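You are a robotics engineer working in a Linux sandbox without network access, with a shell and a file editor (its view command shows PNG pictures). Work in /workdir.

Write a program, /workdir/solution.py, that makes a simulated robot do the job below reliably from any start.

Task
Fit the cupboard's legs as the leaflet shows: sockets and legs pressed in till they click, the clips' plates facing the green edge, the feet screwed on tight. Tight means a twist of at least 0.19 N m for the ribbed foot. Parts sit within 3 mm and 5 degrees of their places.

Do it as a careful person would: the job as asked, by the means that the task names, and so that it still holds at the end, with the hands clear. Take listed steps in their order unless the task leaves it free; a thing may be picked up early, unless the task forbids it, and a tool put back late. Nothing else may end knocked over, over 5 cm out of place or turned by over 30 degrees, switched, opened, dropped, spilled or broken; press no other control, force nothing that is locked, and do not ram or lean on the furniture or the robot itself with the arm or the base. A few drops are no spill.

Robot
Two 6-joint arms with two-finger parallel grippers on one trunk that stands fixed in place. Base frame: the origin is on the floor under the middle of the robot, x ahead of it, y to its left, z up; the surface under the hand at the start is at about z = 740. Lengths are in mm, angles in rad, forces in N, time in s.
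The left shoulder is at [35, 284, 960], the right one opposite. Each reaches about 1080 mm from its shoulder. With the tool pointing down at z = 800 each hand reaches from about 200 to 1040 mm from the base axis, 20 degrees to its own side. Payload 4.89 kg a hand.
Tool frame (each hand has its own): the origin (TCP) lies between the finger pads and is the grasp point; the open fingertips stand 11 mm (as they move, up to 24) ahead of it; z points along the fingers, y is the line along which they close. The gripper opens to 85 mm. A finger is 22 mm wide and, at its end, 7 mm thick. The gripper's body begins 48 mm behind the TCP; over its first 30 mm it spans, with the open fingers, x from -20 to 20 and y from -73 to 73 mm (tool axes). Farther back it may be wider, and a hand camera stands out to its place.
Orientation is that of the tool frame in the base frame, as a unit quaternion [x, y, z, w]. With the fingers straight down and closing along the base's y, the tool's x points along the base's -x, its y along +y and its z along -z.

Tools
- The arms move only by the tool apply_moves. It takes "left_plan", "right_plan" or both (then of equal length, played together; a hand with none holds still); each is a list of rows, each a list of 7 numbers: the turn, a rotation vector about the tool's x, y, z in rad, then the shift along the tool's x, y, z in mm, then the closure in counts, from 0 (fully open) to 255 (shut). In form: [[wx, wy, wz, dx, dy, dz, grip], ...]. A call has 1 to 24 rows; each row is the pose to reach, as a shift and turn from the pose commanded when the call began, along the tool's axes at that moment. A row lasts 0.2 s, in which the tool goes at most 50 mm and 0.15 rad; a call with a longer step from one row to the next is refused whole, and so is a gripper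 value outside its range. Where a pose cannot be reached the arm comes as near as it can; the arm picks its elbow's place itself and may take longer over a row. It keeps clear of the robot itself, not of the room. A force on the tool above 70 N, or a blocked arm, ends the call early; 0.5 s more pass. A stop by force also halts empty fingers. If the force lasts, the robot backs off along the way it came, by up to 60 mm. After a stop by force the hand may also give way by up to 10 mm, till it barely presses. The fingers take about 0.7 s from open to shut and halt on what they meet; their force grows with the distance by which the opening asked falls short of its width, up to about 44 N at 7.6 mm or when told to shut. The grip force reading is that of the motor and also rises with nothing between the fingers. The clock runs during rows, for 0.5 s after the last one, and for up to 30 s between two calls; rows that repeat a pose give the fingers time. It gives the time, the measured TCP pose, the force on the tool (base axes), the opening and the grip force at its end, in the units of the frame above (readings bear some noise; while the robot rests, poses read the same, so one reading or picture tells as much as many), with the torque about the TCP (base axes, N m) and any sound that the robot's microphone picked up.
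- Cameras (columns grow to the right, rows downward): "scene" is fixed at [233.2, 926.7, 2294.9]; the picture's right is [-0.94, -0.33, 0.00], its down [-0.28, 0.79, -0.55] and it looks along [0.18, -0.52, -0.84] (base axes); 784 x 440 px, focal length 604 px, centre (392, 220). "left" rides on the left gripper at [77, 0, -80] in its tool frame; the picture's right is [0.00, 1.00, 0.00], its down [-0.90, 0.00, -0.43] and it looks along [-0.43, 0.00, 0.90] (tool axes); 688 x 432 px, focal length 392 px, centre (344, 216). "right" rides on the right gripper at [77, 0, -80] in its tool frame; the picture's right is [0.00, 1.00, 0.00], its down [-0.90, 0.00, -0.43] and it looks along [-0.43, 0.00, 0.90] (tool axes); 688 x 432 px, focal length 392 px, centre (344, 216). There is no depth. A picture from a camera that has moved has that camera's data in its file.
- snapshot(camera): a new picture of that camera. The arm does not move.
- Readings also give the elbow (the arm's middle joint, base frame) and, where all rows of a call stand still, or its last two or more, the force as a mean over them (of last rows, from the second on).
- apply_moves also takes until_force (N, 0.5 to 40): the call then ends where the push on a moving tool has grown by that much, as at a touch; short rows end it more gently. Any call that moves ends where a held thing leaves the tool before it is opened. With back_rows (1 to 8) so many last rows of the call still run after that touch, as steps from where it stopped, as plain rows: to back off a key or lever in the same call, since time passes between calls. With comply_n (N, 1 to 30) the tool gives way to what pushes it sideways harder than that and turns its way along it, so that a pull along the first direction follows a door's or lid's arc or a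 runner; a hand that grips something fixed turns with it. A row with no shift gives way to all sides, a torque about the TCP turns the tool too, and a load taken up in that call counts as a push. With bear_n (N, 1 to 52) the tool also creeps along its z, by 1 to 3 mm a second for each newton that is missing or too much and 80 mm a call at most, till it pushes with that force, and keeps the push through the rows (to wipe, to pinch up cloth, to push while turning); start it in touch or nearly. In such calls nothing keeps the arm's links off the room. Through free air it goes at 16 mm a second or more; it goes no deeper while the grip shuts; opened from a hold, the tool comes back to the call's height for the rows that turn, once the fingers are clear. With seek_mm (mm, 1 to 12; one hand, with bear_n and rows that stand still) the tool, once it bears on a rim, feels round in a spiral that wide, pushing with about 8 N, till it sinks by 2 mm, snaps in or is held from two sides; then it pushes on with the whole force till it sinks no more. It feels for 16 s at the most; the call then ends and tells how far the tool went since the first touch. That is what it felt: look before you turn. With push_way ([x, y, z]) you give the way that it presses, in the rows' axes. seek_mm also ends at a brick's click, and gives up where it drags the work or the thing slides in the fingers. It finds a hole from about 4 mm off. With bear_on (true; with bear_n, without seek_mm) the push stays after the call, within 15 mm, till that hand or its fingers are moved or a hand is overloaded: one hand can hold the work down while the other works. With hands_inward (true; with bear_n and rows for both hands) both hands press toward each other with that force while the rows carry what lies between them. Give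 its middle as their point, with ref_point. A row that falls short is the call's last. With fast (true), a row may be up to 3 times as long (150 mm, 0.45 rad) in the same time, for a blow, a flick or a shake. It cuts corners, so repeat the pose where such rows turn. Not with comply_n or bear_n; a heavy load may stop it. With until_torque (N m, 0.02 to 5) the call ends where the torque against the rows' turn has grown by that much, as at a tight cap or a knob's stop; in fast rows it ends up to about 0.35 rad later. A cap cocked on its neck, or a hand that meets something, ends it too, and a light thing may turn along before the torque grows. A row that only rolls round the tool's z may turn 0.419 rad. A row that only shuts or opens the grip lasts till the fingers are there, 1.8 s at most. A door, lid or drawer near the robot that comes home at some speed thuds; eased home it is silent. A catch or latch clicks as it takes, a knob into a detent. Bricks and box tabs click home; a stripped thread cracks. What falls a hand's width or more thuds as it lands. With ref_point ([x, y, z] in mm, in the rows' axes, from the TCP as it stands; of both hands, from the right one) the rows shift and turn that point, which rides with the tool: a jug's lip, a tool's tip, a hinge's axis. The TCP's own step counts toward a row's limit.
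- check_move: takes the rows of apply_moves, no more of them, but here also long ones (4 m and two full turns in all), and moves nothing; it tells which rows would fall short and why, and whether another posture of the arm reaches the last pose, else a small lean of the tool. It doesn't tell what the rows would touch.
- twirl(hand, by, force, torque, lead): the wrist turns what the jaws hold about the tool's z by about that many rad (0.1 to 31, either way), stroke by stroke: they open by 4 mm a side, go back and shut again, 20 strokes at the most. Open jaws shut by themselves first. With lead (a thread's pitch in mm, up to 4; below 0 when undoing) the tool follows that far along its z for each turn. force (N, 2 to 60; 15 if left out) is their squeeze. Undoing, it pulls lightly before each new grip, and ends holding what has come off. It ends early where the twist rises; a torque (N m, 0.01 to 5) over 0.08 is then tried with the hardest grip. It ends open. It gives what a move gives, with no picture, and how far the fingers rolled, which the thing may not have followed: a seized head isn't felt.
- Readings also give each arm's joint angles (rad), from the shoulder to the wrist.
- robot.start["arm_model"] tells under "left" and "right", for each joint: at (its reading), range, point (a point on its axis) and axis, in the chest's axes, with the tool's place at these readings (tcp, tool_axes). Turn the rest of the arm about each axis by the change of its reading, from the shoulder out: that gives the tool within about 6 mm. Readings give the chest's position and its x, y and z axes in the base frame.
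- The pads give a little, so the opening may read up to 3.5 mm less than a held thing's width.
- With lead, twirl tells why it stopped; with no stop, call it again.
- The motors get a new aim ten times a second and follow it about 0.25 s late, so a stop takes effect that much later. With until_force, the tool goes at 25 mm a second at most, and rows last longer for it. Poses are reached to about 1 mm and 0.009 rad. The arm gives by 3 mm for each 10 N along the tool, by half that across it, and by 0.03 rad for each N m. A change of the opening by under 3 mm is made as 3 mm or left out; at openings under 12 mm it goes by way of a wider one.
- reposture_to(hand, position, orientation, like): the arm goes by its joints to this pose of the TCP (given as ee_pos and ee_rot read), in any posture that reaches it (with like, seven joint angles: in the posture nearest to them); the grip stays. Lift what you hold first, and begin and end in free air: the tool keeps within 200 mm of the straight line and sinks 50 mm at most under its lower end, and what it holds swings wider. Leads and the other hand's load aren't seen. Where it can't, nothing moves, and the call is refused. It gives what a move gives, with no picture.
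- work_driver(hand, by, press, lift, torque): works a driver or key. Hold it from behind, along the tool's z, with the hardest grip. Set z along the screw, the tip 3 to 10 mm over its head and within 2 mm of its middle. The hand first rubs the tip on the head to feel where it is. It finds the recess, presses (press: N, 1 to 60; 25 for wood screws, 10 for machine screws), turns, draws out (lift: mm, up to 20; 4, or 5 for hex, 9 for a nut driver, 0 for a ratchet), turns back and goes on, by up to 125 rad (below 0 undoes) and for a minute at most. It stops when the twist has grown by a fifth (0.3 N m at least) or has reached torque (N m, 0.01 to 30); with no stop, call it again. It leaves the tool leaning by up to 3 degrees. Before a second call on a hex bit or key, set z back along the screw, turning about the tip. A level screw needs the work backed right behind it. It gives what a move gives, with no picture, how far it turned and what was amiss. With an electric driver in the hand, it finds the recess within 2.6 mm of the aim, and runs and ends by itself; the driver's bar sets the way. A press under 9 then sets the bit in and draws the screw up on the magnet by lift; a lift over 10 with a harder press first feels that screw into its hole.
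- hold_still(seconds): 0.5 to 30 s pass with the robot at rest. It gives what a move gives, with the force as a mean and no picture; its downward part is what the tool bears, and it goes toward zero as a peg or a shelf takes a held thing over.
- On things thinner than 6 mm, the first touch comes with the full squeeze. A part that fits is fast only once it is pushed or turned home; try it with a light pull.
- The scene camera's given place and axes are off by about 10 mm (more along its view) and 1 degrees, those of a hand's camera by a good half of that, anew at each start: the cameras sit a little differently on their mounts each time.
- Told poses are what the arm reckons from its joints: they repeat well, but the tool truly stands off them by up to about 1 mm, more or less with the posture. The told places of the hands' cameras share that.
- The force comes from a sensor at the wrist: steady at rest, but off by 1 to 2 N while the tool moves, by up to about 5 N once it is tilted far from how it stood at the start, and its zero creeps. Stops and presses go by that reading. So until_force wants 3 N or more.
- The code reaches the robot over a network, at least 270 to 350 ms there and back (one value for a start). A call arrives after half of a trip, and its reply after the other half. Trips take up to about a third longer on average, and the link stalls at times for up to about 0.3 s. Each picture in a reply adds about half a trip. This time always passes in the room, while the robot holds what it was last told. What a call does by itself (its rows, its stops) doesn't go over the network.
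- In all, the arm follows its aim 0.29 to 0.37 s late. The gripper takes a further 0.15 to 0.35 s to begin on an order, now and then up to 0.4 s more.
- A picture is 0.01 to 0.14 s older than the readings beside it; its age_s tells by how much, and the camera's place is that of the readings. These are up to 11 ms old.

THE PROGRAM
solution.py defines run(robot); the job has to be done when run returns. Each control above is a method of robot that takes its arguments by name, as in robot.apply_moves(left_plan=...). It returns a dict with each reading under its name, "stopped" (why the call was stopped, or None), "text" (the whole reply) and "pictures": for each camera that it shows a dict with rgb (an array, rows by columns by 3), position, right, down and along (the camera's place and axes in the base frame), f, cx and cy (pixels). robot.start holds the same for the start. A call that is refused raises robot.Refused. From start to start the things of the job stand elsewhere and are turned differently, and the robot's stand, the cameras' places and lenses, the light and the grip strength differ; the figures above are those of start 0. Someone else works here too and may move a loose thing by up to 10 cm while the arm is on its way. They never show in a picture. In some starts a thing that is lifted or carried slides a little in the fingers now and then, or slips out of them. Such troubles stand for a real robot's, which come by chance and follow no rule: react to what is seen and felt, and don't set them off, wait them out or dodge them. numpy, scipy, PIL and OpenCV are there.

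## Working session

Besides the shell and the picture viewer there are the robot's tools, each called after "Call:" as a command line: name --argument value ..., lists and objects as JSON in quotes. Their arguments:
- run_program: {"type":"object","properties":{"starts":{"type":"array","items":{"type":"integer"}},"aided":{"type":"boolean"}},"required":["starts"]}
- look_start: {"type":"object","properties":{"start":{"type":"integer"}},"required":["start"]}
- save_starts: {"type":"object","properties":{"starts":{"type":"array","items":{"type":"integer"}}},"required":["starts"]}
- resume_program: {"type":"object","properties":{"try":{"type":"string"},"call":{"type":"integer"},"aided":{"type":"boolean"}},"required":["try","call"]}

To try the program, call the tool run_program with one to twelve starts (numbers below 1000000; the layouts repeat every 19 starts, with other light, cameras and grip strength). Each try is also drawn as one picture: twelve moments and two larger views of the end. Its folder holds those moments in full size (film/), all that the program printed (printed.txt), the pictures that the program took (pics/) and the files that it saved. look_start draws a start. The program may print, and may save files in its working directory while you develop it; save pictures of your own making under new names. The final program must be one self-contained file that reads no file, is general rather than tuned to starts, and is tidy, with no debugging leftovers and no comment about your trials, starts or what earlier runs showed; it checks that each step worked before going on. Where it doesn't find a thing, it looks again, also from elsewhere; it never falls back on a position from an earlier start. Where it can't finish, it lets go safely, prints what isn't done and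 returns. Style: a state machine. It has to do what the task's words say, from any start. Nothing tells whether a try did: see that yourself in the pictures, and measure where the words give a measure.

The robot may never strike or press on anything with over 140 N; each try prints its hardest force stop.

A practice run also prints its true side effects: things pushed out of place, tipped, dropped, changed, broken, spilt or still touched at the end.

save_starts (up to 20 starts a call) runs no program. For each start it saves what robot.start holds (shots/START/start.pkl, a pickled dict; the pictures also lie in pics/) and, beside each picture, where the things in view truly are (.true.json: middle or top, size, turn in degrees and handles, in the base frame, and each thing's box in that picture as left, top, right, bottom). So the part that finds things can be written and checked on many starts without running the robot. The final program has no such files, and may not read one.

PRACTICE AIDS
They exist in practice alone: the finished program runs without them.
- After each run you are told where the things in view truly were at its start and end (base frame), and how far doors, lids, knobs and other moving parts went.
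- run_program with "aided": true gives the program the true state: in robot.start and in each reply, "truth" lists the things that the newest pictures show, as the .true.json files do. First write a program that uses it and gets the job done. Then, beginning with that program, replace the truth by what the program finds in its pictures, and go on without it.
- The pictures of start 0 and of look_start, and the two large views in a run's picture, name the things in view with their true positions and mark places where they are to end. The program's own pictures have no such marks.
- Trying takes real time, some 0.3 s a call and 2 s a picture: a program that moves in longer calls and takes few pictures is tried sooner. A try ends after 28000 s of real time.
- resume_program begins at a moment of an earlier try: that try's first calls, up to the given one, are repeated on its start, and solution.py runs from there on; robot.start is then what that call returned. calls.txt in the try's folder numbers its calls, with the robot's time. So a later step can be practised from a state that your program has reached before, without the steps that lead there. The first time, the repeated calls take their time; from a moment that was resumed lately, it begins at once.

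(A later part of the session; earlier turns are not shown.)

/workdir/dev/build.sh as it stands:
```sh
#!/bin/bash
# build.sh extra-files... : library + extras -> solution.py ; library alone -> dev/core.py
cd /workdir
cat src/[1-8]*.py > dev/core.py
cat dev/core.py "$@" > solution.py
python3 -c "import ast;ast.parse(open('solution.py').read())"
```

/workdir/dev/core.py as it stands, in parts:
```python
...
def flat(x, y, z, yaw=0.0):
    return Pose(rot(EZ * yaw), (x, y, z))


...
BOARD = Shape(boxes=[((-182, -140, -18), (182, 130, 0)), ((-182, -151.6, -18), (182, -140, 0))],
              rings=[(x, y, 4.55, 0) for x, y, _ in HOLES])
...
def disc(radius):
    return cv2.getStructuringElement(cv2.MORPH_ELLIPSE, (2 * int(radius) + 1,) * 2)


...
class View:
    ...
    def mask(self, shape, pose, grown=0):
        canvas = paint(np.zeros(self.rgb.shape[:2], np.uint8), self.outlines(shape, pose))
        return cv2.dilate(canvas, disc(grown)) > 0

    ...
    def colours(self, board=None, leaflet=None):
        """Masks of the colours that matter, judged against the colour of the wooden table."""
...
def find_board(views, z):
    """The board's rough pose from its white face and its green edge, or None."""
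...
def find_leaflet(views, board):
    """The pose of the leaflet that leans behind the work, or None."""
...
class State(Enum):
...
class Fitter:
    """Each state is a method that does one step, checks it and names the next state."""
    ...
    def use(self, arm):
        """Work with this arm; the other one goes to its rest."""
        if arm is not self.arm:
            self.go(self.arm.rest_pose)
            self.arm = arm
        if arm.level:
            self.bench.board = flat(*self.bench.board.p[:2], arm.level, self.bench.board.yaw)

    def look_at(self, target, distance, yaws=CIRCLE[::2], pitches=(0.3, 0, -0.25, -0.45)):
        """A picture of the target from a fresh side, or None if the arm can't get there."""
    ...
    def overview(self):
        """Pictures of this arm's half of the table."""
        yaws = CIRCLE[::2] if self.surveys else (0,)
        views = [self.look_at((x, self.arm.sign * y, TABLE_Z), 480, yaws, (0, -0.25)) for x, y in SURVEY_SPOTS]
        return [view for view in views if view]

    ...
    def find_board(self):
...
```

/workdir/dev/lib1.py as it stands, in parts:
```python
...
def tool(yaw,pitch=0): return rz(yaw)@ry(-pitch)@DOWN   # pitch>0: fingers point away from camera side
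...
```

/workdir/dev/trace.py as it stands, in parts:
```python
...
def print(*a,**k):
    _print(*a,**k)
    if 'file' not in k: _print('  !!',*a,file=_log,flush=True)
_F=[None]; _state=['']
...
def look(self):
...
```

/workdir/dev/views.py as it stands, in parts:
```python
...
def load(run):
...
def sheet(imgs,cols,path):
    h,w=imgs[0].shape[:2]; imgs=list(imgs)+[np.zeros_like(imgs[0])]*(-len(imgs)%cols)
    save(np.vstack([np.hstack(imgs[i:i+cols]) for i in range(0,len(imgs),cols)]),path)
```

Call:
run_program --starts '[31,32,33,34]' --aided true

```text
start 31: the program ran to its end; ended at 1575 s after 449 calls; force stops 0; side effects: none; picture: runs/027_start31/film.png
truly, at the start (base frame, mm): cupboard base middle [706.0, 13.0, 749.0], turned -90.0 degrees; orange plinth clip middle [659.0, 474.0, 750.0], turned 163.0 degrees; orange plinth clip middle [611.0, -346.0, 750.0], turned 36.0 degrees; leg socket middle [497.0, 53.0, 759.0], turned 29.0 degrees; grey leg middle [805.0, 281.0, 757.0], turned -138.0 degrees; ribbed foot middle [655.0, 376.0, 763.0], turned -82.0 degrees; leg socket middle [1024.0, -341.0, 759.0], turned -119.0 degrees; grey leg middle [719.0, -262.0, 757.0], turned 34.0 degrees; ribbed foot middle [842.0, -244.0, 763.0], turned -56.0 degrees; leg socket middle [589.0, 267.0, 759.0], turned 88.0 degrees; grey leg middle [947.0, 271.0, 757.0], turned -117.0 degrees; ribbed foot middle [763.0, 448.0, 763.0], turned 149.0 degrees; leg socket middle [531.0, -254.0, 759.0], turned 69.0 degrees; grey leg middle [941.0, -358.0, 757.0], turned -55.0 degrees; ribbed foot middle [545.0, -449.0, 763.0], turned 90.0 degrees
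truly, at the end (base frame, mm): cupboard base middle [709.0, 10.0, 749.0], turned -91.0 degrees; orange plinth clip middle [636.0, 140.0, 796.0], turned -89.0 degrees; orange plinth clip middle [633.0, -119.0, 796.0], turned -91.0 degrees; leg socket middle [642.0, 141.0, 767.0], turned -1.0 degrees; grey leg middle [802.0, 139.0, 818.0], turned 166.0 degrees; ribbed foot middle [802.0, 139.0, 867.0], turned -89.0 degrees; leg socket middle [639.0, -119.0, 767.0], turned -91.0 degrees; grey leg middle [799.0, -121.0, 818.0], turned -167.0 degrees; ribbed foot middle [799.0, -121.0, 867.0], turned -49.0 degrees; leg socket middle [802.0, 139.0, 767.0], turned 89.0 degrees; grey leg middle [642.0, 141.0, 818.0], turned 162.0 degrees; ribbed foot middle [642.0, 140.0, 868.0], turned 142.0 degrees; leg socket middle [799.0, -121.0, 767.0], turned 89.0 degrees; grey leg middle [639.0, -119.0, 818.0], turned 160.0 degrees; ribbed foot middle [639.0, -119.0, 867.0], turned 142.0 degrees
the clip stopped 39 mm short of its place
all parts are fitted

start 32: the program ran to its end; ended at 1668 s after 455 calls; force stops 0; side effects: none; picture: runs/027_start32/film.png
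truly, at the start (base frame, mm): cupboard base middle [752.0, -35.0, 749.0], turned -90.0 degrees; orange plinth clip middle [768.0, 277.0, 750.0], turned 144.0 degrees; orange plinth clip middle [728.0, -352.0, 750.0], turned -133.0 degrees; leg socket middle [554.0, 80.0, 759.0], turned -4.0 degrees; grey leg middle [548.0, 264.0, 757.0], turned -88.0 degrees; ribbed foot middle [783.0, 416.0, 763.0], turned 118.0 degrees; leg socket middle [592.0, -328.0, 759.0], turned 97.0 degrees; grey leg middle [781.0, -272.0, 757.0], turned 3.0 degrees; ribbed foot middle [824.0, -421.0, 763.0], turned -165.0 degrees; leg socket middle [662.0, 229.0, 759.0], turned -109.0 degrees; grey leg middle [599.0, 385.0, 757.0], turned -180.0 degrees; ribbed foot middle [861.0, 259.0, 763.0], turned 134.0 degrees; leg socket middle [537.0, -141.0, 759.0], turned -107.0 degrees; grey leg middle [923.0, -302.0, 757.0], turned 164.0 degrees; ribbed foot middle [598.0, -435.0, 763.0], turned 121.0 degrees
truly, at the end (base frame, mm): cupboard base middle [750.0, -41.0, 749.0], turned -91.0 degrees; orange plinth clip middle [676.0, 90.0, 796.0], turned -90.0 degrees; orange plinth clip middle [672.0, -170.0, 796.0], turned -91.0 degrees; leg socket middle [683.0, 90.0, 767.0], turned -1.0 degrees; grey leg middle [843.0, 88.0, 818.0], turned 165.0 degrees; ribbed foot middle [683.0, 90.0, 867.0], turned 81.0 degrees; leg socket middle [839.0, -172.0, 767.0], turned 89.0 degrees; grey leg middle [679.0, -170.0, 818.0], turned 139.0 degrees; ribbed foot middle [839.0, -173.0, 868.0], turned -142.0 degrees; leg socket middle [843.0, 88.0, 767.0], turned -91.0 degrees; grey leg middle [683.0, 90.0, 818.0], turned 44.0 degrees; ribbed foot middle [843.0, 88.0, 867.0], turned 158.0 degrees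; leg socket middle [679.0, -170.0, 767.0], turned -91.0 degrees; grey leg middle [839.0, -172.0, 819.0], turned -167.0 degrees; ribbed foot middle [679.0, -170.0, 867.0], turned 146.0 degrees
approach: a leg is not where it was
all parts are fitted

start 33: the program ran to its end; ended at 1547 s after 439 calls; force stops 0; side effects: none; picture: runs/027_start33/film.png
truly, at the start (base frame, mm): cupboard base middle [731.0, 0.0, 749.0], turned -90.0 degrees; orange plinth clip middle [729.0, 366.0, 750.0], turned -56.0 degrees; orange plinth clip middle [800.0, -377.0, 750.0], turned 67.0 degrees; leg socket middle [636.0, 333.0, 759.0], turned 15.0 degrees; grey leg middle [582.0, 447.0, 757.0], turned -172.0 degrees; ribbed foot middle [841.0, 263.0, 763.0], turned 96.0 degrees; leg socket middle [636.0, -255.0, 759.0], turned -106.0 degrees; grey leg middle [666.0, -348.0, 757.0], turned 179.0 degrees; ribbed foot middle [881.0, -249.0, 763.0], turned -52.0 degrees; leg socket middle [834.0, 388.0, 759.0], turned -8.0 degrees; grey leg middle [935.0, 236.0, 757.0], turned 112.0 degrees; ribbed foot middle [710.0, 226.0, 763.0], turned -2.0 degrees; leg socket middle [546.0, -248.0, 759.0], turned -173.0 degrees; grey leg middle [674.0, -431.0, 757.0], turned 160.0 degrees; ribbed foot middle [534.0, -425.0, 763.0], turned -73.0 degrees
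truly, at the end (base frame, mm): cupboard base middle [730.0, -2.0, 749.0], turned -90.0 degrees; orange plinth clip middle [655.0, 129.0, 796.0], turned -91.0 degrees; orange plinth clip middle [654.0, -132.0, 796.0], turned -90.0 degrees; leg socket middle [662.0, 129.0, 767.0], turned 0.0 degrees; grey leg middle [662.0, 128.0, 818.0], turned 29.0 degrees; ribbed foot middle [823.0, 127.0, 868.0], turned 103.0 degrees; leg socket middle [821.0, -132.0, 767.0], turned -90.0 degrees; grey leg middle [821.0, -133.0, 818.0], turned -75.0 degrees; ribbed foot middle [821.0, -133.0, 867.0], turned -44.0 degrees; leg socket middle [822.0, 128.0, 767.0], turned 0.0 degrees; grey leg middle [823.0, 128.0, 819.0], turned 150.0 degrees; ribbed foot middle [662.0, 128.0, 867.0], turned 54.0 degrees; leg socket middle [661.0, -131.0, 767.0], turned 180.0 degrees; grey leg middle [661.0, -132.0, 818.0], turned -162.0 degrees; ribbed foot middle [661.0, -132.0, 867.0], turned -50.0 degrees
aim: the leg is not seen in the fingers
aim: the leg is not seen in the fingers
the clip stopped 46 mm short of its place
all parts are fitted

start 34: the program ran to its end; ended at 1650 s after 465 calls; force stops 0; side effects: none; picture: runs/027_start34/film.png
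truly, at the start (base frame, mm): cupboard base middle [581.0, -50.0, 749.0], turned -90.0 degrees; orange plinth clip middle [431.0, 284.0, 750.0], turned 68.0 degrees; orange plinth clip middle [685.0, -283.0, 750.0], turned 56.0 degrees; leg socket middle [503.0, 401.0, 759.0], turned -100.0 degrees; grey leg middle [784.0, 324.0, 757.0], turned 164.0 degrees; ribbed foot middle [578.0, 233.0, 763.0], turned -169.0 degrees; leg socket middle [692.0, -501.0, 759.0], turned 36.0 degrees; grey leg middle [451.0, -482.0, 757.0], turned -107.0 degrees; ribbed foot middle [425.0, -280.0, 763.0], turned 102.0 degrees; leg socket middle [399.0, 393.0, 759.0], turned -173.0 degrees; grey leg middle [734.0, 227.0, 757.0], turned 147.0 degrees; ribbed foot middle [387.0, 107.0, 763.0], turned -81.0 degrees; leg socket middle [742.0, -373.0, 759.0], turned -151.0 degrees; grey leg middle [765.0, -131.0, 757.0], turned -95.0 degrees; ribbed foot middle [515.0, -344.0, 763.0], turned -76.0 degrees; leaflet middle [954.0, -153.0, 873.0], turned -91.0 degrees
truly, at the end (base frame, mm): cupboard base middle [580.0, -51.0, 749.0], turned -90.0 degrees; orange plinth clip middle [506.0, 79.0, 796.0], turned -92.0 degrees; orange plinth clip middle [504.0, -179.0, 796.0], turned -91.0 degrees; leg socket middle [672.0, 79.0, 767.0], turned -90.0 degrees; grey leg middle [512.0, 79.0, 818.0], turned 150.0 degrees; leg socket middle [510.0, -180.0, 767.0], turned 90.0 degrees; grey leg middle [671.0, -181.0, 819.0], turned -165.0 degrees; ribbed foot middle [510.0, -180.0, 867.0], turned 95.0 degrees; leg socket middle [512.0, 80.0, 767.0], turned 180.0 degrees; ribbed foot middle [512.0, 79.0, 868.0], turned -86.0 degrees; leg socket middle [670.0, -181.0, 767.0], turned -90.0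 degrees; grey leg middle [510.0, -180.0, 818.0], turned 180.0 degrees; ribbed foot middle [671.0, -181.0, 868.0], turned -68.0 degrees
approach: a leg is not where it was
grasp: the right arm did not get where it was sent (it fell short)
grasp: the fingers did not close on the clip
all parts are fitted
```

```bash
cd /workdir; for r in runs/022_start* runs/027_start*; do t=$r/trace.txt; echo "$r snaps $(grep -c 'heard: .*snap' $t) other: $(grep -o "heard: [a-z ,]*" $t | grep -v snap | sort | uniq -c | tr '\n' ' ') tw: $(awk '/TIGHTEN/{f=1;m=0} f&&/apply_moves/{for(i=1;i<NF;i++)if($i=="tw")m=$(i+1)} f&&/CHECK/{printf "%s ",m;f=0}' $t) states $(grep -c '^\[' $t)"; done; for s in 31 32 33 34; do echo == $s; grep -E "##|!!|FIND_BOARD|SET_CLIP|PUSH|SURVEY|sank" runs/027_start$s/trace.txt | cut -c1-40 | sed 's/ *apply_moves.*/seek/; s/ *## OFFSET//' | tr '\n' ';'; echo; done
```

```text
runs/022_start24 snaps 8 other:  tw: 0.34 0.35 0.29 0.33  states 159
runs/022_start25 snaps 8 other:  tw: 0.29 0.25 0.28 0.3  states 136
runs/022_start26 snaps 8 other:  tw: 0.29 0.33 0.34 0.35  states 162
runs/022_start37 snaps 8 other:  tw: 0.31 0.33 0.3 0.29  states 156
runs/027_start31 snaps 8 other:  tw: 0.31 0.33 0.32 0.31  states 153
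runs/027_start32 snaps 8 other:  tw: 0.29 0.25 0.29 0.31  states 154
runs/027_start33 snaps 8 other:  tw: 0.34 0.3 0.3 0.32  states 156
runs/027_start34 snaps 8 other:  tw: 0.3 0.33 0.29 0.33  states 158
== 31
 socket 2.8;seek; socket 3.4;seek; socket 2.2;seek;   ## BOARD OFF socket 43;[295s #96] FIND_BOARD left; leg 2.5; leg 2.7; leg 2.4;   ## BOARD OFF leg 34;[587s #199] FIND_BOARD left; clip 1.9;seek;  !! the clip stopped 39 mm short of its; clip 3.2;seek; foot 3.6;seek; foot 4.3;seek;   ## BOARD OFF foot 38;[1217s #374] FIND_BOARD right;   ## BOARD OFF clip 41;[1556s #442] FIND_BOARD left;  !! all parts are fitted;
== 32
 socket 3.1;seek; socket 1.6; socket 2.1;   ## BOARD OFF socket 28;[279s #91] FIND_BOARD right; leg 3.2; leg 2.0; leg 3.0;seek;   ## BOARD OFF leg 31;[593s #185] FIND_BOARD left;  !! approach: a leg is not where it was; clip 3.1;seek; clip 3.0;seek;   ## BOARD OFF clip 37;[902s #290] FIND_BOARD right; foot 3.1; foot 3.3;seek;   ## BOARD OFF foot 43;[1326s #387] FIND_BOARD left;  !! all parts are fitted;
== 33
 socket 3.1;seek; socket 3.0;seek; socket 3.2;seek; leg 2.7; leg 2.0; leg 2.6;   ## BOARD OFF leg 23;[502s #167] FIND_BOARD right;  !! aim: the leg is not seen in the fin;  !! aim: the leg is not seen in the fin; clip 2.7;seek;  !! the clip stopped 46 mm short of its; clip 2.4;seek; foot 3.2; foot 3.4;seek;   ## BOARD OFF foot 25;[1168s #354] FIND_BOARD right;   ## BOARD OFF clip 38;[1504s #423] FIND_BOARD right;[1517s #429] SET_CLIP right;  !! all parts are fitted;
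== 34
 socket 3.1;seek; socket 2.3;seek; socket 1.6;   ## BOARD OFF socket 34;[285s #94] FIND_BOARD left; leg 3.2; leg 3.2; leg 3.2;seek;   ## BOARD OFF leg 30;[571s #198] FIND_BOARD left;  !! approach: a leg is not where it was;  !! grasp: the right arm did not get wh;  !! grasp: the fingers did not close on; clip 1.9;seek; clip 2.8;seek;   ## BOARD OFF clip 26;[897s #303] FIND_BOARD right; foot 3.3;seek; foot 3.0;   ## BOARD OFF foot 28;  !! all parts are fitted;
```

```bash
cd /workdir; for s in 32 34; do grep -B7 -A9 "is not where it was" runs/027_start$s/trace.txt | cut -c1-330; echo; done; grep -B12 -A14 "not seen in the fingers" runs/027_start33/trace.txt | cut -c1-200; grep -B8 -A3 "fell short" runs/027_start34/trace.txt | cut -c1-200
```

```text
       board True [-0.5  0.9  0. ] 0.03
       slot leg [-130.  -80.] [-0.2  0.1  0.1] yaw 0.0 ax [  1.2  -0.9 100. ]  | truth grey leg [682.0, 95.0, 818.0] yaw 45.0 tilt 0
[612s #192] CHOOSE left
     leg tilt 90 [1027.6 -134.4  757.8] right lean 32 open 54 cost 5.0 cpu 0.2
[612s #192] APPROACH left
       look 46 miss [ 1.1 -3.5 -1.3]
       look 47 miss [ 0.7 -1.5 -0.3]
  !! approach: a leg is not where it was
[629s #198] RECOVER right
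[635s #200] SEARCH right
       look 48 miss [ 0.3  0.9 -0.2]
     [('foot', 0, [785.0, 416.0], 1.8), ('leg', 90, [781.0, -272.0], 1.64), ('clip', 0, [729.0, -352.0], 1.67), ('foot', 0, [861.0, 259.0], 1.79), ('foot', 0, [598.0, -435.0], 1.79), ('clip', 0, [769.0, 278.0], 1.77), ('foot', 0, [824.0, -422.0], 1.72)] [763.1 -35.7 756.9] yaw -90.0 ax [  0.   0. 100.] None
[644s #204] CHOOSE right
     leg tilt 90 [ 781.3 -272.2  756.1] right lean 0 open 54 cost 1.1 cpu 0.4
[644s #204] APPROACH right
       look 49 miss [ 0.1  0.2 -0.1]
[654s #206] GRASP right

       board True [-0.7  0.5  0. ] 0.09
       slot leg [-130.  -80.] [-0.1  0.   0.3] yaw -0.0 ax [  0.3   0.2 100. ]  | truth grey leg [513.0, 81.0, 818.0] yaw 151.0 tilt 0
[606s #213] CHOOSE left
     leg tilt 90 [497.7 613.6 757.9] left lean 42 open 54 cost 7.3 cpu 0.3
[606s #213] APPROACH left
       look 49 miss [ 0.1 -0.5  1.5]
       look 50 miss [-0.6 -0.1  0.2]
  !! approach: a leg is not where it was
[621s #218] RECOVER left
[655s #220] SEARCH left
       look 51 miss [-0.8  0.4  0.5]
     [('foot', 0, [578.0, 233.0], 1.79), ('foot', 0, [425.0, -280.0], 1.74), ('leg', 90, [764.0, -130.0], 1.65), ('foot', 0, [386.0, 108.0], 1.86), ('clip', 0, [685.0, -282.0], 1.64), ('clip', 0, [430.0, 285.0], 1.73), ('foot', 0, [515.0, -343.0], 1.78)] [592.1 -49.1 758.6] yaw -89.9 ax [  0.   0. 100.] [ 855.8 -154.   739.7] ya
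[659s #223] CHOOSE left
     leg tilt 90 [ 764.2 -130.3  756.8] right lean 52 open 43 cost 9.4 cpu 0.1
[659s #223] APPROACH left
       look 52 miss [1.8 0.1 1. ]
[669s #226] GRASP right

       board True [-0.9 -0.2  0. ] 0.09
       slot leg [130.  80.] [-0.   0.  -0.2] yaw -0.0 ax [ -0.2   0.1 100. ]  | truth grey leg [821.0, -132.0, 818.0] yaw -75.0 tilt 0
[544s #185] CHOOSE right
     leg tilt 90 [ 674.3 -433.3  758.3] right lean 42 open 54 cost 6.8 cpu 0.1
[544s #185] APPROACH right
       look 43 miss [ 0.7 -0.1  0.2]
[548s #187] GRASP right
       apply_moves [ 660.4 -422.3  773.8] F [-1.3 -2.7 -3.2] tw 0.33 gap 54.2 []
[564s #191] CARRY right
[569s #192] AIM right
       look 44 miss [ 1.1 -0.2 -0.5]
       held leg shift [-1.3  0.9 -1.7] turn [-0.5  0.  -0. ] score 0.24 firm (0.28) [ 662.5 -134.1  865.1]  | truth grey leg [669.0, -121.0, 927.0] yaw -149.0 tilt 20
  !! aim: the leg is not seen in the fingers
[569s #193] RECOVER right
[571s #194] CARRY right
[573s #195] AIM right
       look 45 miss [-0.1  0.1 -0.6]
       held leg shift [-7.  -0.4  4.8] turn [0.5 0.1 0. ] score 0.26 firm (0.27) [ 661.8 -134.6  855.7]  | truth grey leg [670.0, -121.0, 926.0] yaw -150.0 tilt 20
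  !! aim: the leg is not seen in the fingers
[573s #196] RECOVER right
[575s #197] CARRY right
[579s #198] PUT_DOWN right
       apply_moves [670.6 -12.4 793.4] F [0.9 0.1 0.8] tw 0.06 gap 34.7 []
[587s #201] CHOOSE right
     leg tilt 90 [685.5  -3.7 776.2] right lean 52 open 54 cost 3.1 cpu 0.2
[587s #201] APPROACH right
       look 46 miss [ 0.9 -0.2  0.3]
[592s #204] GRASP right
       apply_moves [606.4 -35.  788.4] F [ 0.6 -0.8 -1.1] tw 0.13 gap 53.9 []
[607s #208] CARRY right
[611s #209] AIM right
       look 47 miss [ 0.7 -0.1  0.4]
       held leg shift [ 0.5 -0.8 -0.9] turn [-0.1 -0.   0. ] score 0.73 firm (0.70) [ 659.7 -134.6  864.9]  | truth grey leg [659.0, -132.0, 864.0] yaw -161.0 tilt 0
       board True [ 0.1 -0.1  0. ] 0.07
       slot leg [130. -80.] [ 0.   0.2 -0.6] yaw -0.0 ax [ -0.5  -0.2 100. ]  | truth grey leg [513.0, -179.0, 818.0] yaw -180.0 tilt 0
[724s #249] CHOOSE right
     clip tilt 0 [430.3 284.9 750.7] right lean 40 open 62 cost 5.7 cpu 0.6
[724s #249] APPROACH right
       look 56 miss [-0.8  0.  -0.2]
[729s #251] GRASP right
       apply_moves [393.7 291.2 890.1] F [ 1.1 -0.6  0.2] tw 0.0 gap 62.4 ['right hand out of reach, approached as far as the arm can: row 6 (row 6: the arm would mee']
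  !! grasp: the right arm did not get where it was sent (it fell short)
[740s #252] RECOVER right
[743s #254] SEARCH right
       look 57 miss [0.3 0.3 0.2]
```

```bash
cd /workdir/dev; cat > t4.py <<'E'
from views import *
V=load('027_start32'); B=V[20].board; ims=[]
for i in (2,3,10,11):
    v=V[i]; m=v.colours(B); im=v.rgb.copy(); p=m['paper']&~v.mask(BOARD,B,8); e=cv2.morphologyEx(p.astype(np.uint8),cv2.MORPH_GRADIENT,disc(1))>0; im[e]=(255,0,0); ims.append(im)
ims.append(V[46].rgb)
V=load('027_start34'); ims.append(V[49].rgb)
sheet([cv2.resize(i,None,fx=.75,fy=.75) for i in ims],3,'/workdir/tmp/a.png')
print([t for v in load('027_start32')[:16] for t in v.truth if t['name']=='leaflet'][:1])
E
python3 t4.py; for r in ../runs/02[0-7]_start*; do [ -f $r/trace.txt ] && echo -n "$(basename $r) $(grep -m1 -E '^     \[\(' $r/trace.txt | grep -c 'None$'); "; done
```

```text
[{'name': 'leaflet', 'centre': [1073.0, 46.0, 873.0], 'size': [420.0, 193.0, 265.0], 'yaw': -98.0, 'tilt': 0, 'foot_top_z': [740.0, 1005.0]}]
020_start20 0; 020_start21 0; 020_start22 0; 020_start23 0; 021_start20 0; 021_start21 0; 021_start22 0; 021_start23 0; 022_start24 0; 022_start25 0; 022_start26 0; 022_start37 0; 023_start27 0; 023_start28 0; 023_start29 0; 023_start30 1; 027_start31 0; 027_start32 1; 027_start33 1; 027_start34 0; 
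```

View /workdir/tmp/a.png

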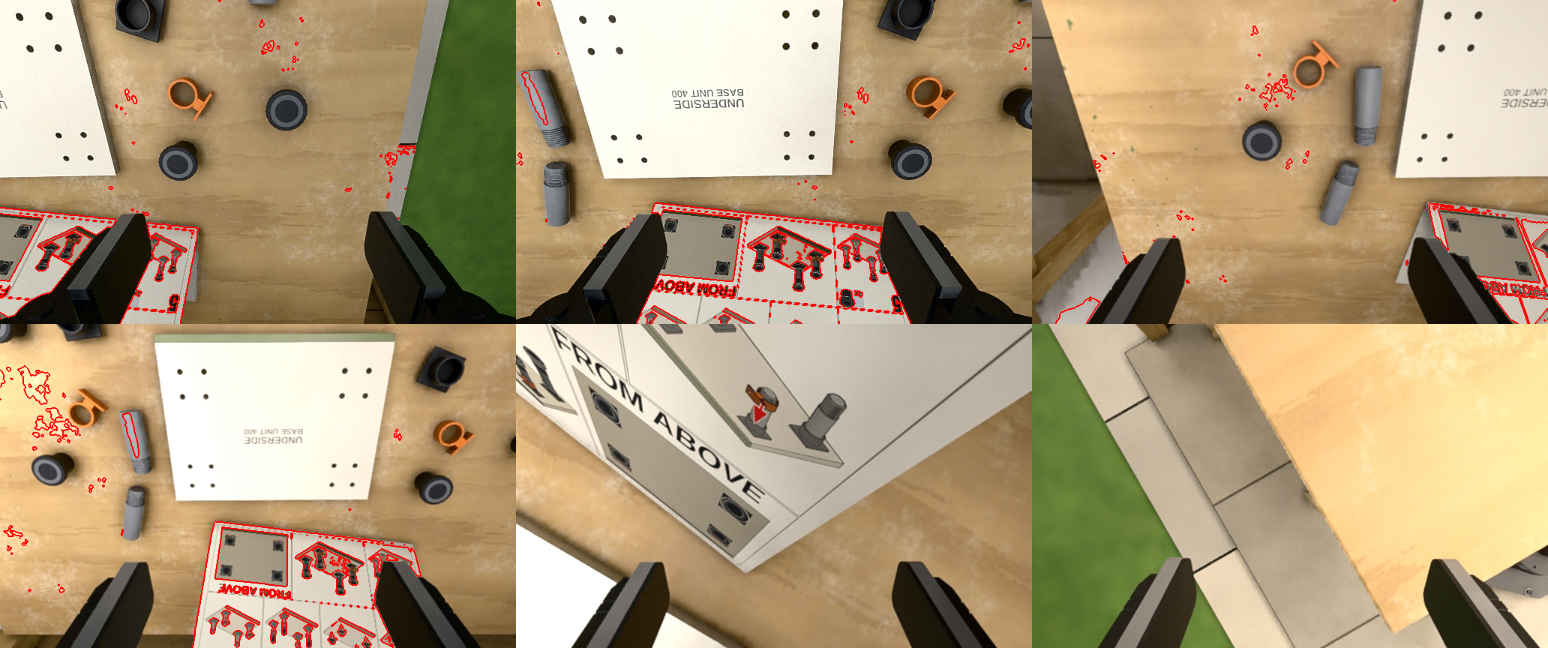

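```bash
cd /workdir/dev; cat > tleaf.py <<'E'
from views import *
import core,os
_ps=core.place_sheet; last=[0]
def ps(*a): r=_ps(*a); last[0]=r; return r
core.place_sheet=ps
for d in sorted(glob.glob('/workdir/runs/02[0237]_start*')):
    V=load(os.path.basename(d)); B=V[17].board
    T=[t for v in V for t in v.truth or [] if t['name']=='leaflet']
    tp=T and flat(*T[0]['centre'][:2],740,np.radians(T[0]['yaw']))((0,-97,0))
    out=[]
    for a,b in ((0,4),(0,8),(8,16)):
        for v in V[a:b]: v.mount=next(w.mount for w in V[16:] if w.info['side']==v.info['side']) if b>4 else v.mount
        core.find_leaflet(V[a:b],B); (x,y,yaw),m=last[0]
        out.append(f'{m*(b-a):.2f} '+(f'({x-tp[0]:.0f},{y-tp[1]:.0f},{np.degrees(yaw)-T[0]["yaw"]:.1f})' if T else f'[{x:.0f},{y:.0f}]'))
    print(os.path.basename(d)[-7:],*out,sep='  ',flush=True)
E
python3 tleaf.py
```

```text
start20  0.77 (3,4,-0.6)  1.16 (-1,0,-1.0)  1.14 (9,38,-1.4)Traceback (most recent call last):
  File "/workdir/dev/tleaf.py", line 7, in <module>
    V=load(os.path.basename(d)); B=V[17].board
                                   ~^^^^
IndexError: list index out of range
```

```bash
cd /workdir/dev; sed -i "s/V=load(os.path.basename(d)); B=V\[17\].board/V=load(os.path.basename(d))\n    if len(V)<40: continue\n    B=V[17].board/" tleaf.py; timeout 560 python3 tleaf.py
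```

```text
start20  0.77 (3,4,-0.6)  1.16 (-1,0,-1.0)  1.14 (9,38,-1.4)
start22  0.68 (-38,4,-1.2)  1.00 (-2,-2,1.0)  0.95 (-2,-8,-0.4)
start23  0.63 (-6,0,-1.3)  1.04 (0,4,-3.1)  1.22 (0,2,-1.7)
start24  0.84 [903,84]  1.13 [897,84]  0.91 [899,80]
start25  0.67 [905,-36]  1.20 [915,-36]  1.41 [915,-34]
start26  0.65 [910,-76]  0.96 [918,-60]  1.22 [912,-104]
start37  0.61 [954,28]  0.89 [964,24]  1.09 [964,36]
start27  0.64 (-2,-2,-1.1)  1.07 (-2,2,-2.3)  1.30 (-4,-2,-1.1)
start28  0.57 (6,19,-2.8)  0.94 (2,7,-1.9)  1.38 (-2,-5,-0.1)
start29  0.90 (-6,-1,-0.7)  1.27 (0,-5,-1.5)  1.23 (0,1,0.1)
start30  0.57 (-9,3,-10.0)  1.01 (1,-1,-2.5)  1.16 (-3,3,-0.2)
start31  0.69 (2,5,1.2)  1.30 (-4,3,0.2)  1.35 (-0,-1,0.2)
start32  0.51 (30,145,-1.4)  0.87 (2,1,-1.7)  1.02 (-2,3,-0.6)
start33  0.48 (7,146,-0.8)  0.84 (-9,136,1.6)  0.86 (1,-54,-0.7)
start34  0.62 (35,1,13.0)  1.14 (-3,3,0.6)  1.66 (-1,-3,-0.9)
```

```bash
cd /workdir; cat > dev/exp9.py <<'E'

def calibrate(self):
    _F[0]=self; self.use(self.arms[0]); views=self.overview(); b=find_board(views,758); 
    for dx,z,d,p in ((330,900,520,.35),(400,1000,560,.6),(400,880,560,.15)):
        v=self.look_at((b.p[0]+dx,b.p[1],z),d,[0],[p]); T(v and v.tool.p)
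    self.bench.board=b; self.arm.look()
    return State.FINISH
Fitter.calibrate=calibrate
Fitter.finish=lambda self:None
E
bash dev/build.sh dev/trace.py dev/exp9.py
```

```text
(no output)
```

Call:
run_program --starts '[30,32,33,34,37,26]' --aided true

```text
start 30: the program ran to its end; ended at 26 s after 14 calls; force stops 0; side effects: none; picture: runs/028_start30/film.png
truly, at the start (base frame, mm): cupboard base middle [681.0, 50.0, 749.0], turned -90.0 degrees; orange plinth clip middle [547.0, 288.0, 750.0], turned 58.0 degrees; orange plinth clip middle [629.0, -217.0, 750.0], turned 76.0 degrees; leg socket middle [563.0, 468.0, 759.0], turned -134.0 degrees; grey leg middle [671.0, 294.0, 757.0], turned -8.0 degrees; ribbed foot middle [938.0, 381.0, 763.0], turned -99.0 degrees; leg socket middle [573.0, -425.0, 759.0], turned 26.0 degrees; grey leg middle [877.0, 77.0, 757.0], turned 101.0 degrees; ribbed foot middle [726.0, -351.0, 763.0], turned -45.0 degrees; leg socket middle [717.0, 375.0, 759.0], turned 75.0 degrees; grey leg middle [867.0, 265.0, 757.0], turned -103.0 degrees; ribbed foot middle [826.0, 438.0, 763.0], turned -95.0 degrees; leg socket middle [592.0, -321.0, 759.0], turned -63.0 degrees; grey leg middle [746.0, -207.0, 757.0], turned -88.0 degrees; ribbed foot middle [904.0, -330.0, 763.0], turned -126.0 degrees; leaflet middle [1044.0, 90.0, 873.0], turned -92.0 degrees
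truly, at the end (base frame, mm): cupboard base middle [681.0, 50.0, 749.0], turned -90.0 degrees; orange plinth clip middle [547.0, 288.0, 750.0], turned 58.0 degrees; orange plinth clip middle [629.0, -217.0, 750.0], turned 76.0 degrees; leg socket middle [563.0, 468.0, 759.0], turned -134.0 degrees; grey leg middle [671.0, 294.0, 757.0], turned -8.0 degrees; ribbed foot middle [938.0, 381.0, 763.0], turned -99.0 degrees; leg socket middle [573.0, -425.0, 759.0], turned 26.0 degrees; grey leg middle [877.0, 77.0, 757.0], turned 101.0 degrees; ribbed foot middle [726.0, -351.0, 763.0], turned -45.0 degrees; leg socket middle [717.0, 375.0, 759.0], turned 75.0 degrees; grey leg middle [867.0, 265.0, 757.0], turned -103.0 degrees; ribbed foot middle [826.0, 438.0, 763.0], turned -95.0 degrees; leg socket middle [592.0, -321.0, 759.0], turned -63.0 degrees; grey leg middle [746.0, -207.0, 757.0], turned -88.0 degrees; ribbed foot middle [904.0, -330.0, 763.0], turned -126.0 degrees

start 32: the program ran to its end; ended at 23 s after 12 calls; force stops 0; side effects: none; picture: runs/028_start32/film.png
truly, at the start (base frame, mm): cupboard base middle [752.0, -35.0, 749.0], turned -90.0 degrees; orange plinth clip middle [768.0, 277.0, 750.0], turned 144.0 degrees; orange plinth clip middle [728.0, -352.0, 750.0], turned -133.0 degrees; leg socket middle [554.0, 80.0, 759.0], turned -4.0 degrees; grey leg middle [548.0, 264.0, 757.0], turned -88.0 degrees; ribbed foot middle [783.0, 416.0, 763.0], turned 118.0 degrees; leg socket middle [592.0, -328.0, 759.0], turned 97.0 degrees; grey leg middle [781.0, -272.0, 757.0], turned 3.0 degrees; ribbed foot middle [824.0, -421.0, 763.0], turned -165.0 degrees; leg socket middle [662.0, 229.0, 759.0], turned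 -109.0 degrees; grey leg middle [599.0, 385.0, 757.0], turned -180.0 degrees; ribbed foot middle [861.0, 259.0, 763.0], turned 134.0 degrees; leg socket middle [537.0, -141.0, 759.0], turned -107.0 degrees; grey leg middle [923.0, -302.0, 757.0], turned 164.0 degrees; ribbed foot middle [598.0, -435.0, 763.0], turned 121.0 degrees
truly, at the end (base frame, mm): cupboard base middle [752.0, -35.0, 749.0], turned -90.0 degrees; orange plinth clip middle [768.0, 277.0, 750.0], turned 144.0 degrees; orange plinth clip middle [728.0, -352.0, 750.0], turned -133.0 degrees; leg socket middle [554.0, 80.0, 759.0], turned -4.0 degrees; grey leg middle [548.0, 264.0, 757.0], turned -88.0 degrees; ribbed foot middle [783.0, 416.0, 763.0], turned 118.0 degrees; leg socket middle [592.0, -328.0, 759.0], turned 97.0 degrees; grey leg middle [781.0, -272.0, 757.0], turned 3.0 degrees; ribbed foot middle [824.0, -421.0, 763.0], turned -165.0 degrees; leg socket middle [662.0, 229.0, 759.0], turned -109.0 degrees; grey leg middle [599.0, 385.0, 757.0], turned -180.0 degrees; ribbed foot middle [861.0, 259.0, 763.0], turned 134.0 degrees; leg socket middle [537.0, -141.0, 759.0], turned -107.0 degrees; grey leg middle [923.0, -302.0, 757.0], turned 164.0 degrees; ribbed foot middle [598.0, -435.0, 763.0], turned 121.0 degrees

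start 33: the program ran to its end; ended at 23 s after 12 calls; force stops 0; side effects: none; picture: runs/028_start33/film.png
truly, at the start (base frame, mm): cupboard base middle [731.0, 0.0, 749.0], turned -90.0 degrees; orange plinth clip middle [729.0, 366.0, 750.0], turned -56.0 degrees; orange plinth clip middle [800.0, -377.0, 750.0], turned 67.0 degrees; leg socket middle [636.0, 333.0, 759.0], turned 15.0 degrees; grey leg middle [582.0, 447.0, 757.0], turned -172.0 degrees; ribbed foot middle [841.0, 263.0, 763.0], turned 96.0 degrees; leg socket middle [636.0, -255.0, 759.0], turned -106.0 degrees; grey leg middle [666.0, -348.0, 757.0], turned 179.0 degrees; ribbed foot middle [881.0, -249.0, 763.0], turned -52.0 degrees; leg socket middle [834.0, 388.0, 759.0], turned -8.0 degrees; grey leg middle [935.0, 236.0, 757.0], turned 112.0 degrees; ribbed foot middle [710.0, 226.0, 763.0], turned -2.0 degrees; leg socket middle [546.0, -248.0, 759.0], turned -173.0 degrees; grey leg middle [674.0, -431.0, 757.0], turned 160.0 degrees; ribbed foot middle [534.0, -425.0, 763.0], turned -73.0 degrees
truly, at the end (base frame, mm): cupboard base middle [731.0, 0.0, 749.0], turned -90.0 degrees; orange plinth clip middle [729.0, 366.0, 750.0], turned -56.0 degrees; orange plinth clip middle [800.0, -377.0, 750.0], turned 67.0 degrees; leg socket middle [636.0, 333.0, 759.0], turned 15.0 degrees; grey leg middle [582.0, 447.0, 757.0], turned -172.0 degrees; ribbed foot middle [841.0, 263.0, 763.0], turned 96.0 degrees; leg socket middle [636.0, -255.0, 759.0], turned -106.0 degrees; grey leg middle [666.0, -348.0, 757.0], turned 179.0 degrees; ribbed foot middle [881.0, -249.0, 763.0], turned -52.0 degrees; leg socket middle [834.0, 388.0, 759.0], turned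 -8.0 degrees; grey leg middle [935.0, 236.0, 757.0], turned 112.0 degrees; ribbed foot middle [710.0, 226.0, 763.0], turned -2.0 degrees; leg socket middle [546.0, -248.0, 759.0], turned -173.0 degrees; grey leg middle [674.0, -431.0, 757.0], turned 160.0 degrees; ribbed foot middle [534.0, -425.0, 763.0], turned -73.0 degrees

start 34: the program ran to its end; ended at 25 s after 14 calls; force stops 0; side effects: none; picture: runs/028_start34/film.png
truly, at the start (base frame, mm): cupboard base middle [581.0, -50.0, 749.0], turned -90.0 degrees; orange plinth clip middle [431.0, 284.0, 750.0], turned 68.0 degrees; orange plinth clip middle [685.0, -283.0, 750.0], turned 56.0 degrees; leg socket middle [503.0, 401.0, 759.0], turned -100.0 degrees; grey leg middle [784.0, 324.0, 757.0], turned 164.0 degrees; ribbed foot middle [578.0, 233.0, 763.0], turned -169.0 degrees; leg socket middle [692.0, -501.0, 759.0], turned 36.0 degrees; grey leg middle [451.0, -482.0, 757.0], turned -107.0 degrees; ribbed foot middle [425.0, -280.0, 763.0], turned 102.0 degrees; leg socket middle [399.0, 393.0, 759.0], turned -173.0 degrees; grey leg middle [734.0, 227.0, 757.0], turned 147.0 degrees; ribbed foot middle [387.0, 107.0, 763.0], turned -81.0 degrees; leg socket middle [742.0, -373.0, 759.0], turned -151.0 degrees; grey leg middle [765.0, -131.0, 757.0], turned -95.0 degrees; ribbed foot middle [515.0, -344.0, 763.0], turned -76.0 degrees; leaflet middle [954.0, -153.0, 873.0], turned -91.0 degrees
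truly, at the end (base frame, mm): cupboard base middle [581.0, -50.0, 749.0], turned -90.0 degrees; orange plinth clip middle [431.0, 284.0, 750.0], turned 68.0 degrees; orange plinth clip middle [685.0, -283.0, 750.0], turned 56.0 degrees; leg socket middle [503.0, 401.0, 759.0], turned -100.0 degrees; grey leg middle [784.0, 324.0, 757.0], turned 164.0 degrees; ribbed foot middle [578.0, 233.0, 763.0], turned -169.0 degrees; leg socket middle [692.0, -501.0, 759.0], turned 36.0 degrees; grey leg middle [451.0, -482.0, 757.0], turned -107.0 degrees; ribbed foot middle [425.0, -280.0, 763.0], turned 102.0 degrees; leg socket middle [399.0, 393.0, 759.0], turned -173.0 degrees; grey leg middle [734.0, 227.0, 757.0], turned 147.0 degrees; ribbed foot middle [387.0, 107.0, 763.0], turned -81.0 degrees; leg socket middle [742.0, -373.0, 759.0], turned -151.0 degrees; grey leg middle [765.0, -131.0, 757.0], turned -95.0 degrees; ribbed foot middle [515.0, -344.0, 763.0], turned -76.0 degrees

start 37: the program ran to its end; ended at 24 s after 14 calls; force stops 0; side effects: none; picture: runs/028_start37/film.png
truly, at the start (base frame, mm): cupboard base middle [690.0, -4.0, 749.0], turned 170.0 degrees; orange plinth clip middle [860.0, 285.0, 750.0], turned -102.0 degrees; orange plinth clip middle [897.0, -292.0, 750.0], turned -72.0 degrees; leg socket middle [498.0, 224.0, 759.0], turned -157.0 degrees; grey leg middle [741.0, 260.0, 757.0], turned 59.0 degrees; ribbed foot middle [715.0, 407.0, 763.0], turned 85.0 degrees; leg socket middle [553.0, -440.0, 759.0], turned 119.0 degrees; grey leg middle [744.0, -353.0, 757.0], turned -45.0 degrees; ribbed foot middle [482.0, -333.0, 763.0], turned -52.0 degrees; leg socket middle [950.0, 321.0,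 759.0], turned 106.0 degrees; grey leg middle [581.0, 295.0, 757.0], turned -79.0 degrees; ribbed foot middle [649.0, 262.0, 763.0], turned -173.0 degrees; leg socket middle [580.0, -291.0, 759.0], turned 43.0 degrees; grey leg middle [847.0, -221.0, 757.0], turned -33.0 degrees; ribbed foot middle [1005.0, -241.0, 763.0], turned -43.0 degrees
truly, at the end (base frame, mm): cupboard base middle [690.0, -4.0, 749.0], turned 170.0 degrees; orange plinth clip middle [860.0, 285.0, 750.0], turned -102.0 degrees; orange plinth clip middle [897.0, -292.0, 750.0], turned -72.0 degrees; leg socket middle [498.0, 224.0, 759.0], turned -157.0 degrees; grey leg middle [741.0, 260.0, 757.0], turned 59.0 degrees; ribbed foot middle [715.0, 407.0, 763.0], turned 85.0 degrees; leg socket middle [553.0, -440.0, 759.0], turned 119.0 degrees; grey leg middle [744.0, -353.0, 757.0], turned -45.0 degrees; ribbed foot middle [482.0, -333.0, 763.0], turned -52.0 degrees; leg socket middle [950.0, 321.0, 759.0], turned 106.0 degrees; grey leg middle [581.0, 295.0, 757.0], turned -79.0 degrees; ribbed foot middle [649.0, 262.0, 763.0], turned -173.0 degrees; leg socket middle [580.0, -291.0, 759.0], turned 43.0 degrees; grey leg middle [847.0, -221.0, 757.0], turned -33.0 degrees; ribbed foot middle [1005.0, -241.0, 763.0], turned -43.0 degrees

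start 26: the program ran to its end; ended at 25 s after 14 calls; force stops 0; side effects: none; picture: runs/028_start26/film.png
truly, at the start (base frame, mm): cupboard base middle [643.0, -41.0, 749.0], turned -89.0 degrees; orange plinth clip middle [824.0, 214.0, 750.0], turned -7.0 degrees; orange plinth clip middle [811.0, -322.0, 750.0], turned -64.0 degrees; leg socket middle [580.0, 198.0, 759.0], turned -108.0 degrees; grey leg middle [650.0, 346.0, 757.0], turned 124.0 degrees; ribbed foot middle [438.0, 19.0, 763.0], turned -91.0 degrees; leg socket middle [498.0, -310.0, 759.0], turned 75.0 degrees; grey leg middle [674.0, -504.0, 757.0], turned -128.0 degrees; ribbed foot middle [592.0, -291.0, 763.0], turned -104.0 degrees; leg socket middle [532.0, 292.0, 759.0], turned 147.0 degrees; grey leg middle [838.0, 81.0, 757.0], turned -84.0 degrees; ribbed foot middle [430.0, 135.0, 763.0], turned -72.0 degrees; leg socket middle [565.0, -399.0, 759.0], turned -12.0 degrees; grey leg middle [850.0, -458.0, 757.0], turned 89.0 degrees; ribbed foot middle [696.0, -343.0, 763.0], turned -119.0 degrees
truly, at the end (base frame, mm): cupboard base middle [643.0, -41.0, 749.0], turned -89.0 degrees; orange plinth clip middle [824.0, 214.0, 750.0], turned -7.0 degrees; orange plinth clip middle [811.0, -322.0, 750.0], turned -64.0 degrees; ribbed foot middle [438.0, 19.0, 763.0], turned -91.0 degrees; leg socket middle [498.0, -310.0, 759.0], turned 75.0 degrees; grey leg middle [674.0, -504.0, 757.0], turned -128.0 degrees; ribbed foot middle [592.0, -291.0, 763.0], turned -104.0 degrees; grey leg middle [838.0, 81.0, 757.0], turned -84.0 degrees; ribbed foot middle [430.0, 135.0, 763.0], turned -72.0 degrees; leg socket middle [565.0, -399.0, 759.0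], turned -12.0 degrees; grey leg middle [850.0, -458.0, 757.0], turned 89.0 degrees; ribbed foot middle [696.0, -343.0, 763.0], turned -119.0 degrees
```

```bash
cd /workdir/dev; cat > t5.py <<'E'
from views import *
ims=[]
for s in (30,32,33,34,37,26):
    V=load(f'028_start{s}'); B=V[-1].board; row=[]
    print(s,len(V),[l.strip() for l in open(f'/workdir/runs/028_start{s}/trace.txt') if 'look' not in l][-3:])
    for v in V[4:-1]:
        m=v.colours(B); im=v.rgb.copy(); p=m['paper']&~v.mask(BOARD,B,8); e=cv2.morphologyEx(p.astype(np.uint8),cv2.MORPH_GRADIENT,disc(1))>0; im[e]=(255,0,0); row.append(im)
    ims+=row+[np.zeros_like(row[0])]*(3-len(row))
sheet([cv2.resize(i,None,fx=.4,fy=.4,interpolation=cv2.INTER_AREA) for i in ims],6,'/workdir/tmp/a.png')
E
python3 t5.py
```

```text
30 7 ['[ 760.4   47.2 1214.8]', '[ 629.5   46.8 1314.2]', 'None']
32 6 ['None', '[ 791.9  -32.3 1257.6]', 'None']
33 6 ['None', '[ 780.1    0.9 1257.4]', 'None']
34 7 ['[ 653.1  -45.7 1214.3]', '[ 523.1  -44.9 1313.9]', 'None']
37 7 ['[ 744.4  -12.2 1215.4]', '[ 613.6  -11.  1313.7]', 'None']
26 7 ['[ 705.5  -51.4 1215.6]', '[ 574.9  -51.9 1314.1]', 'None']
```

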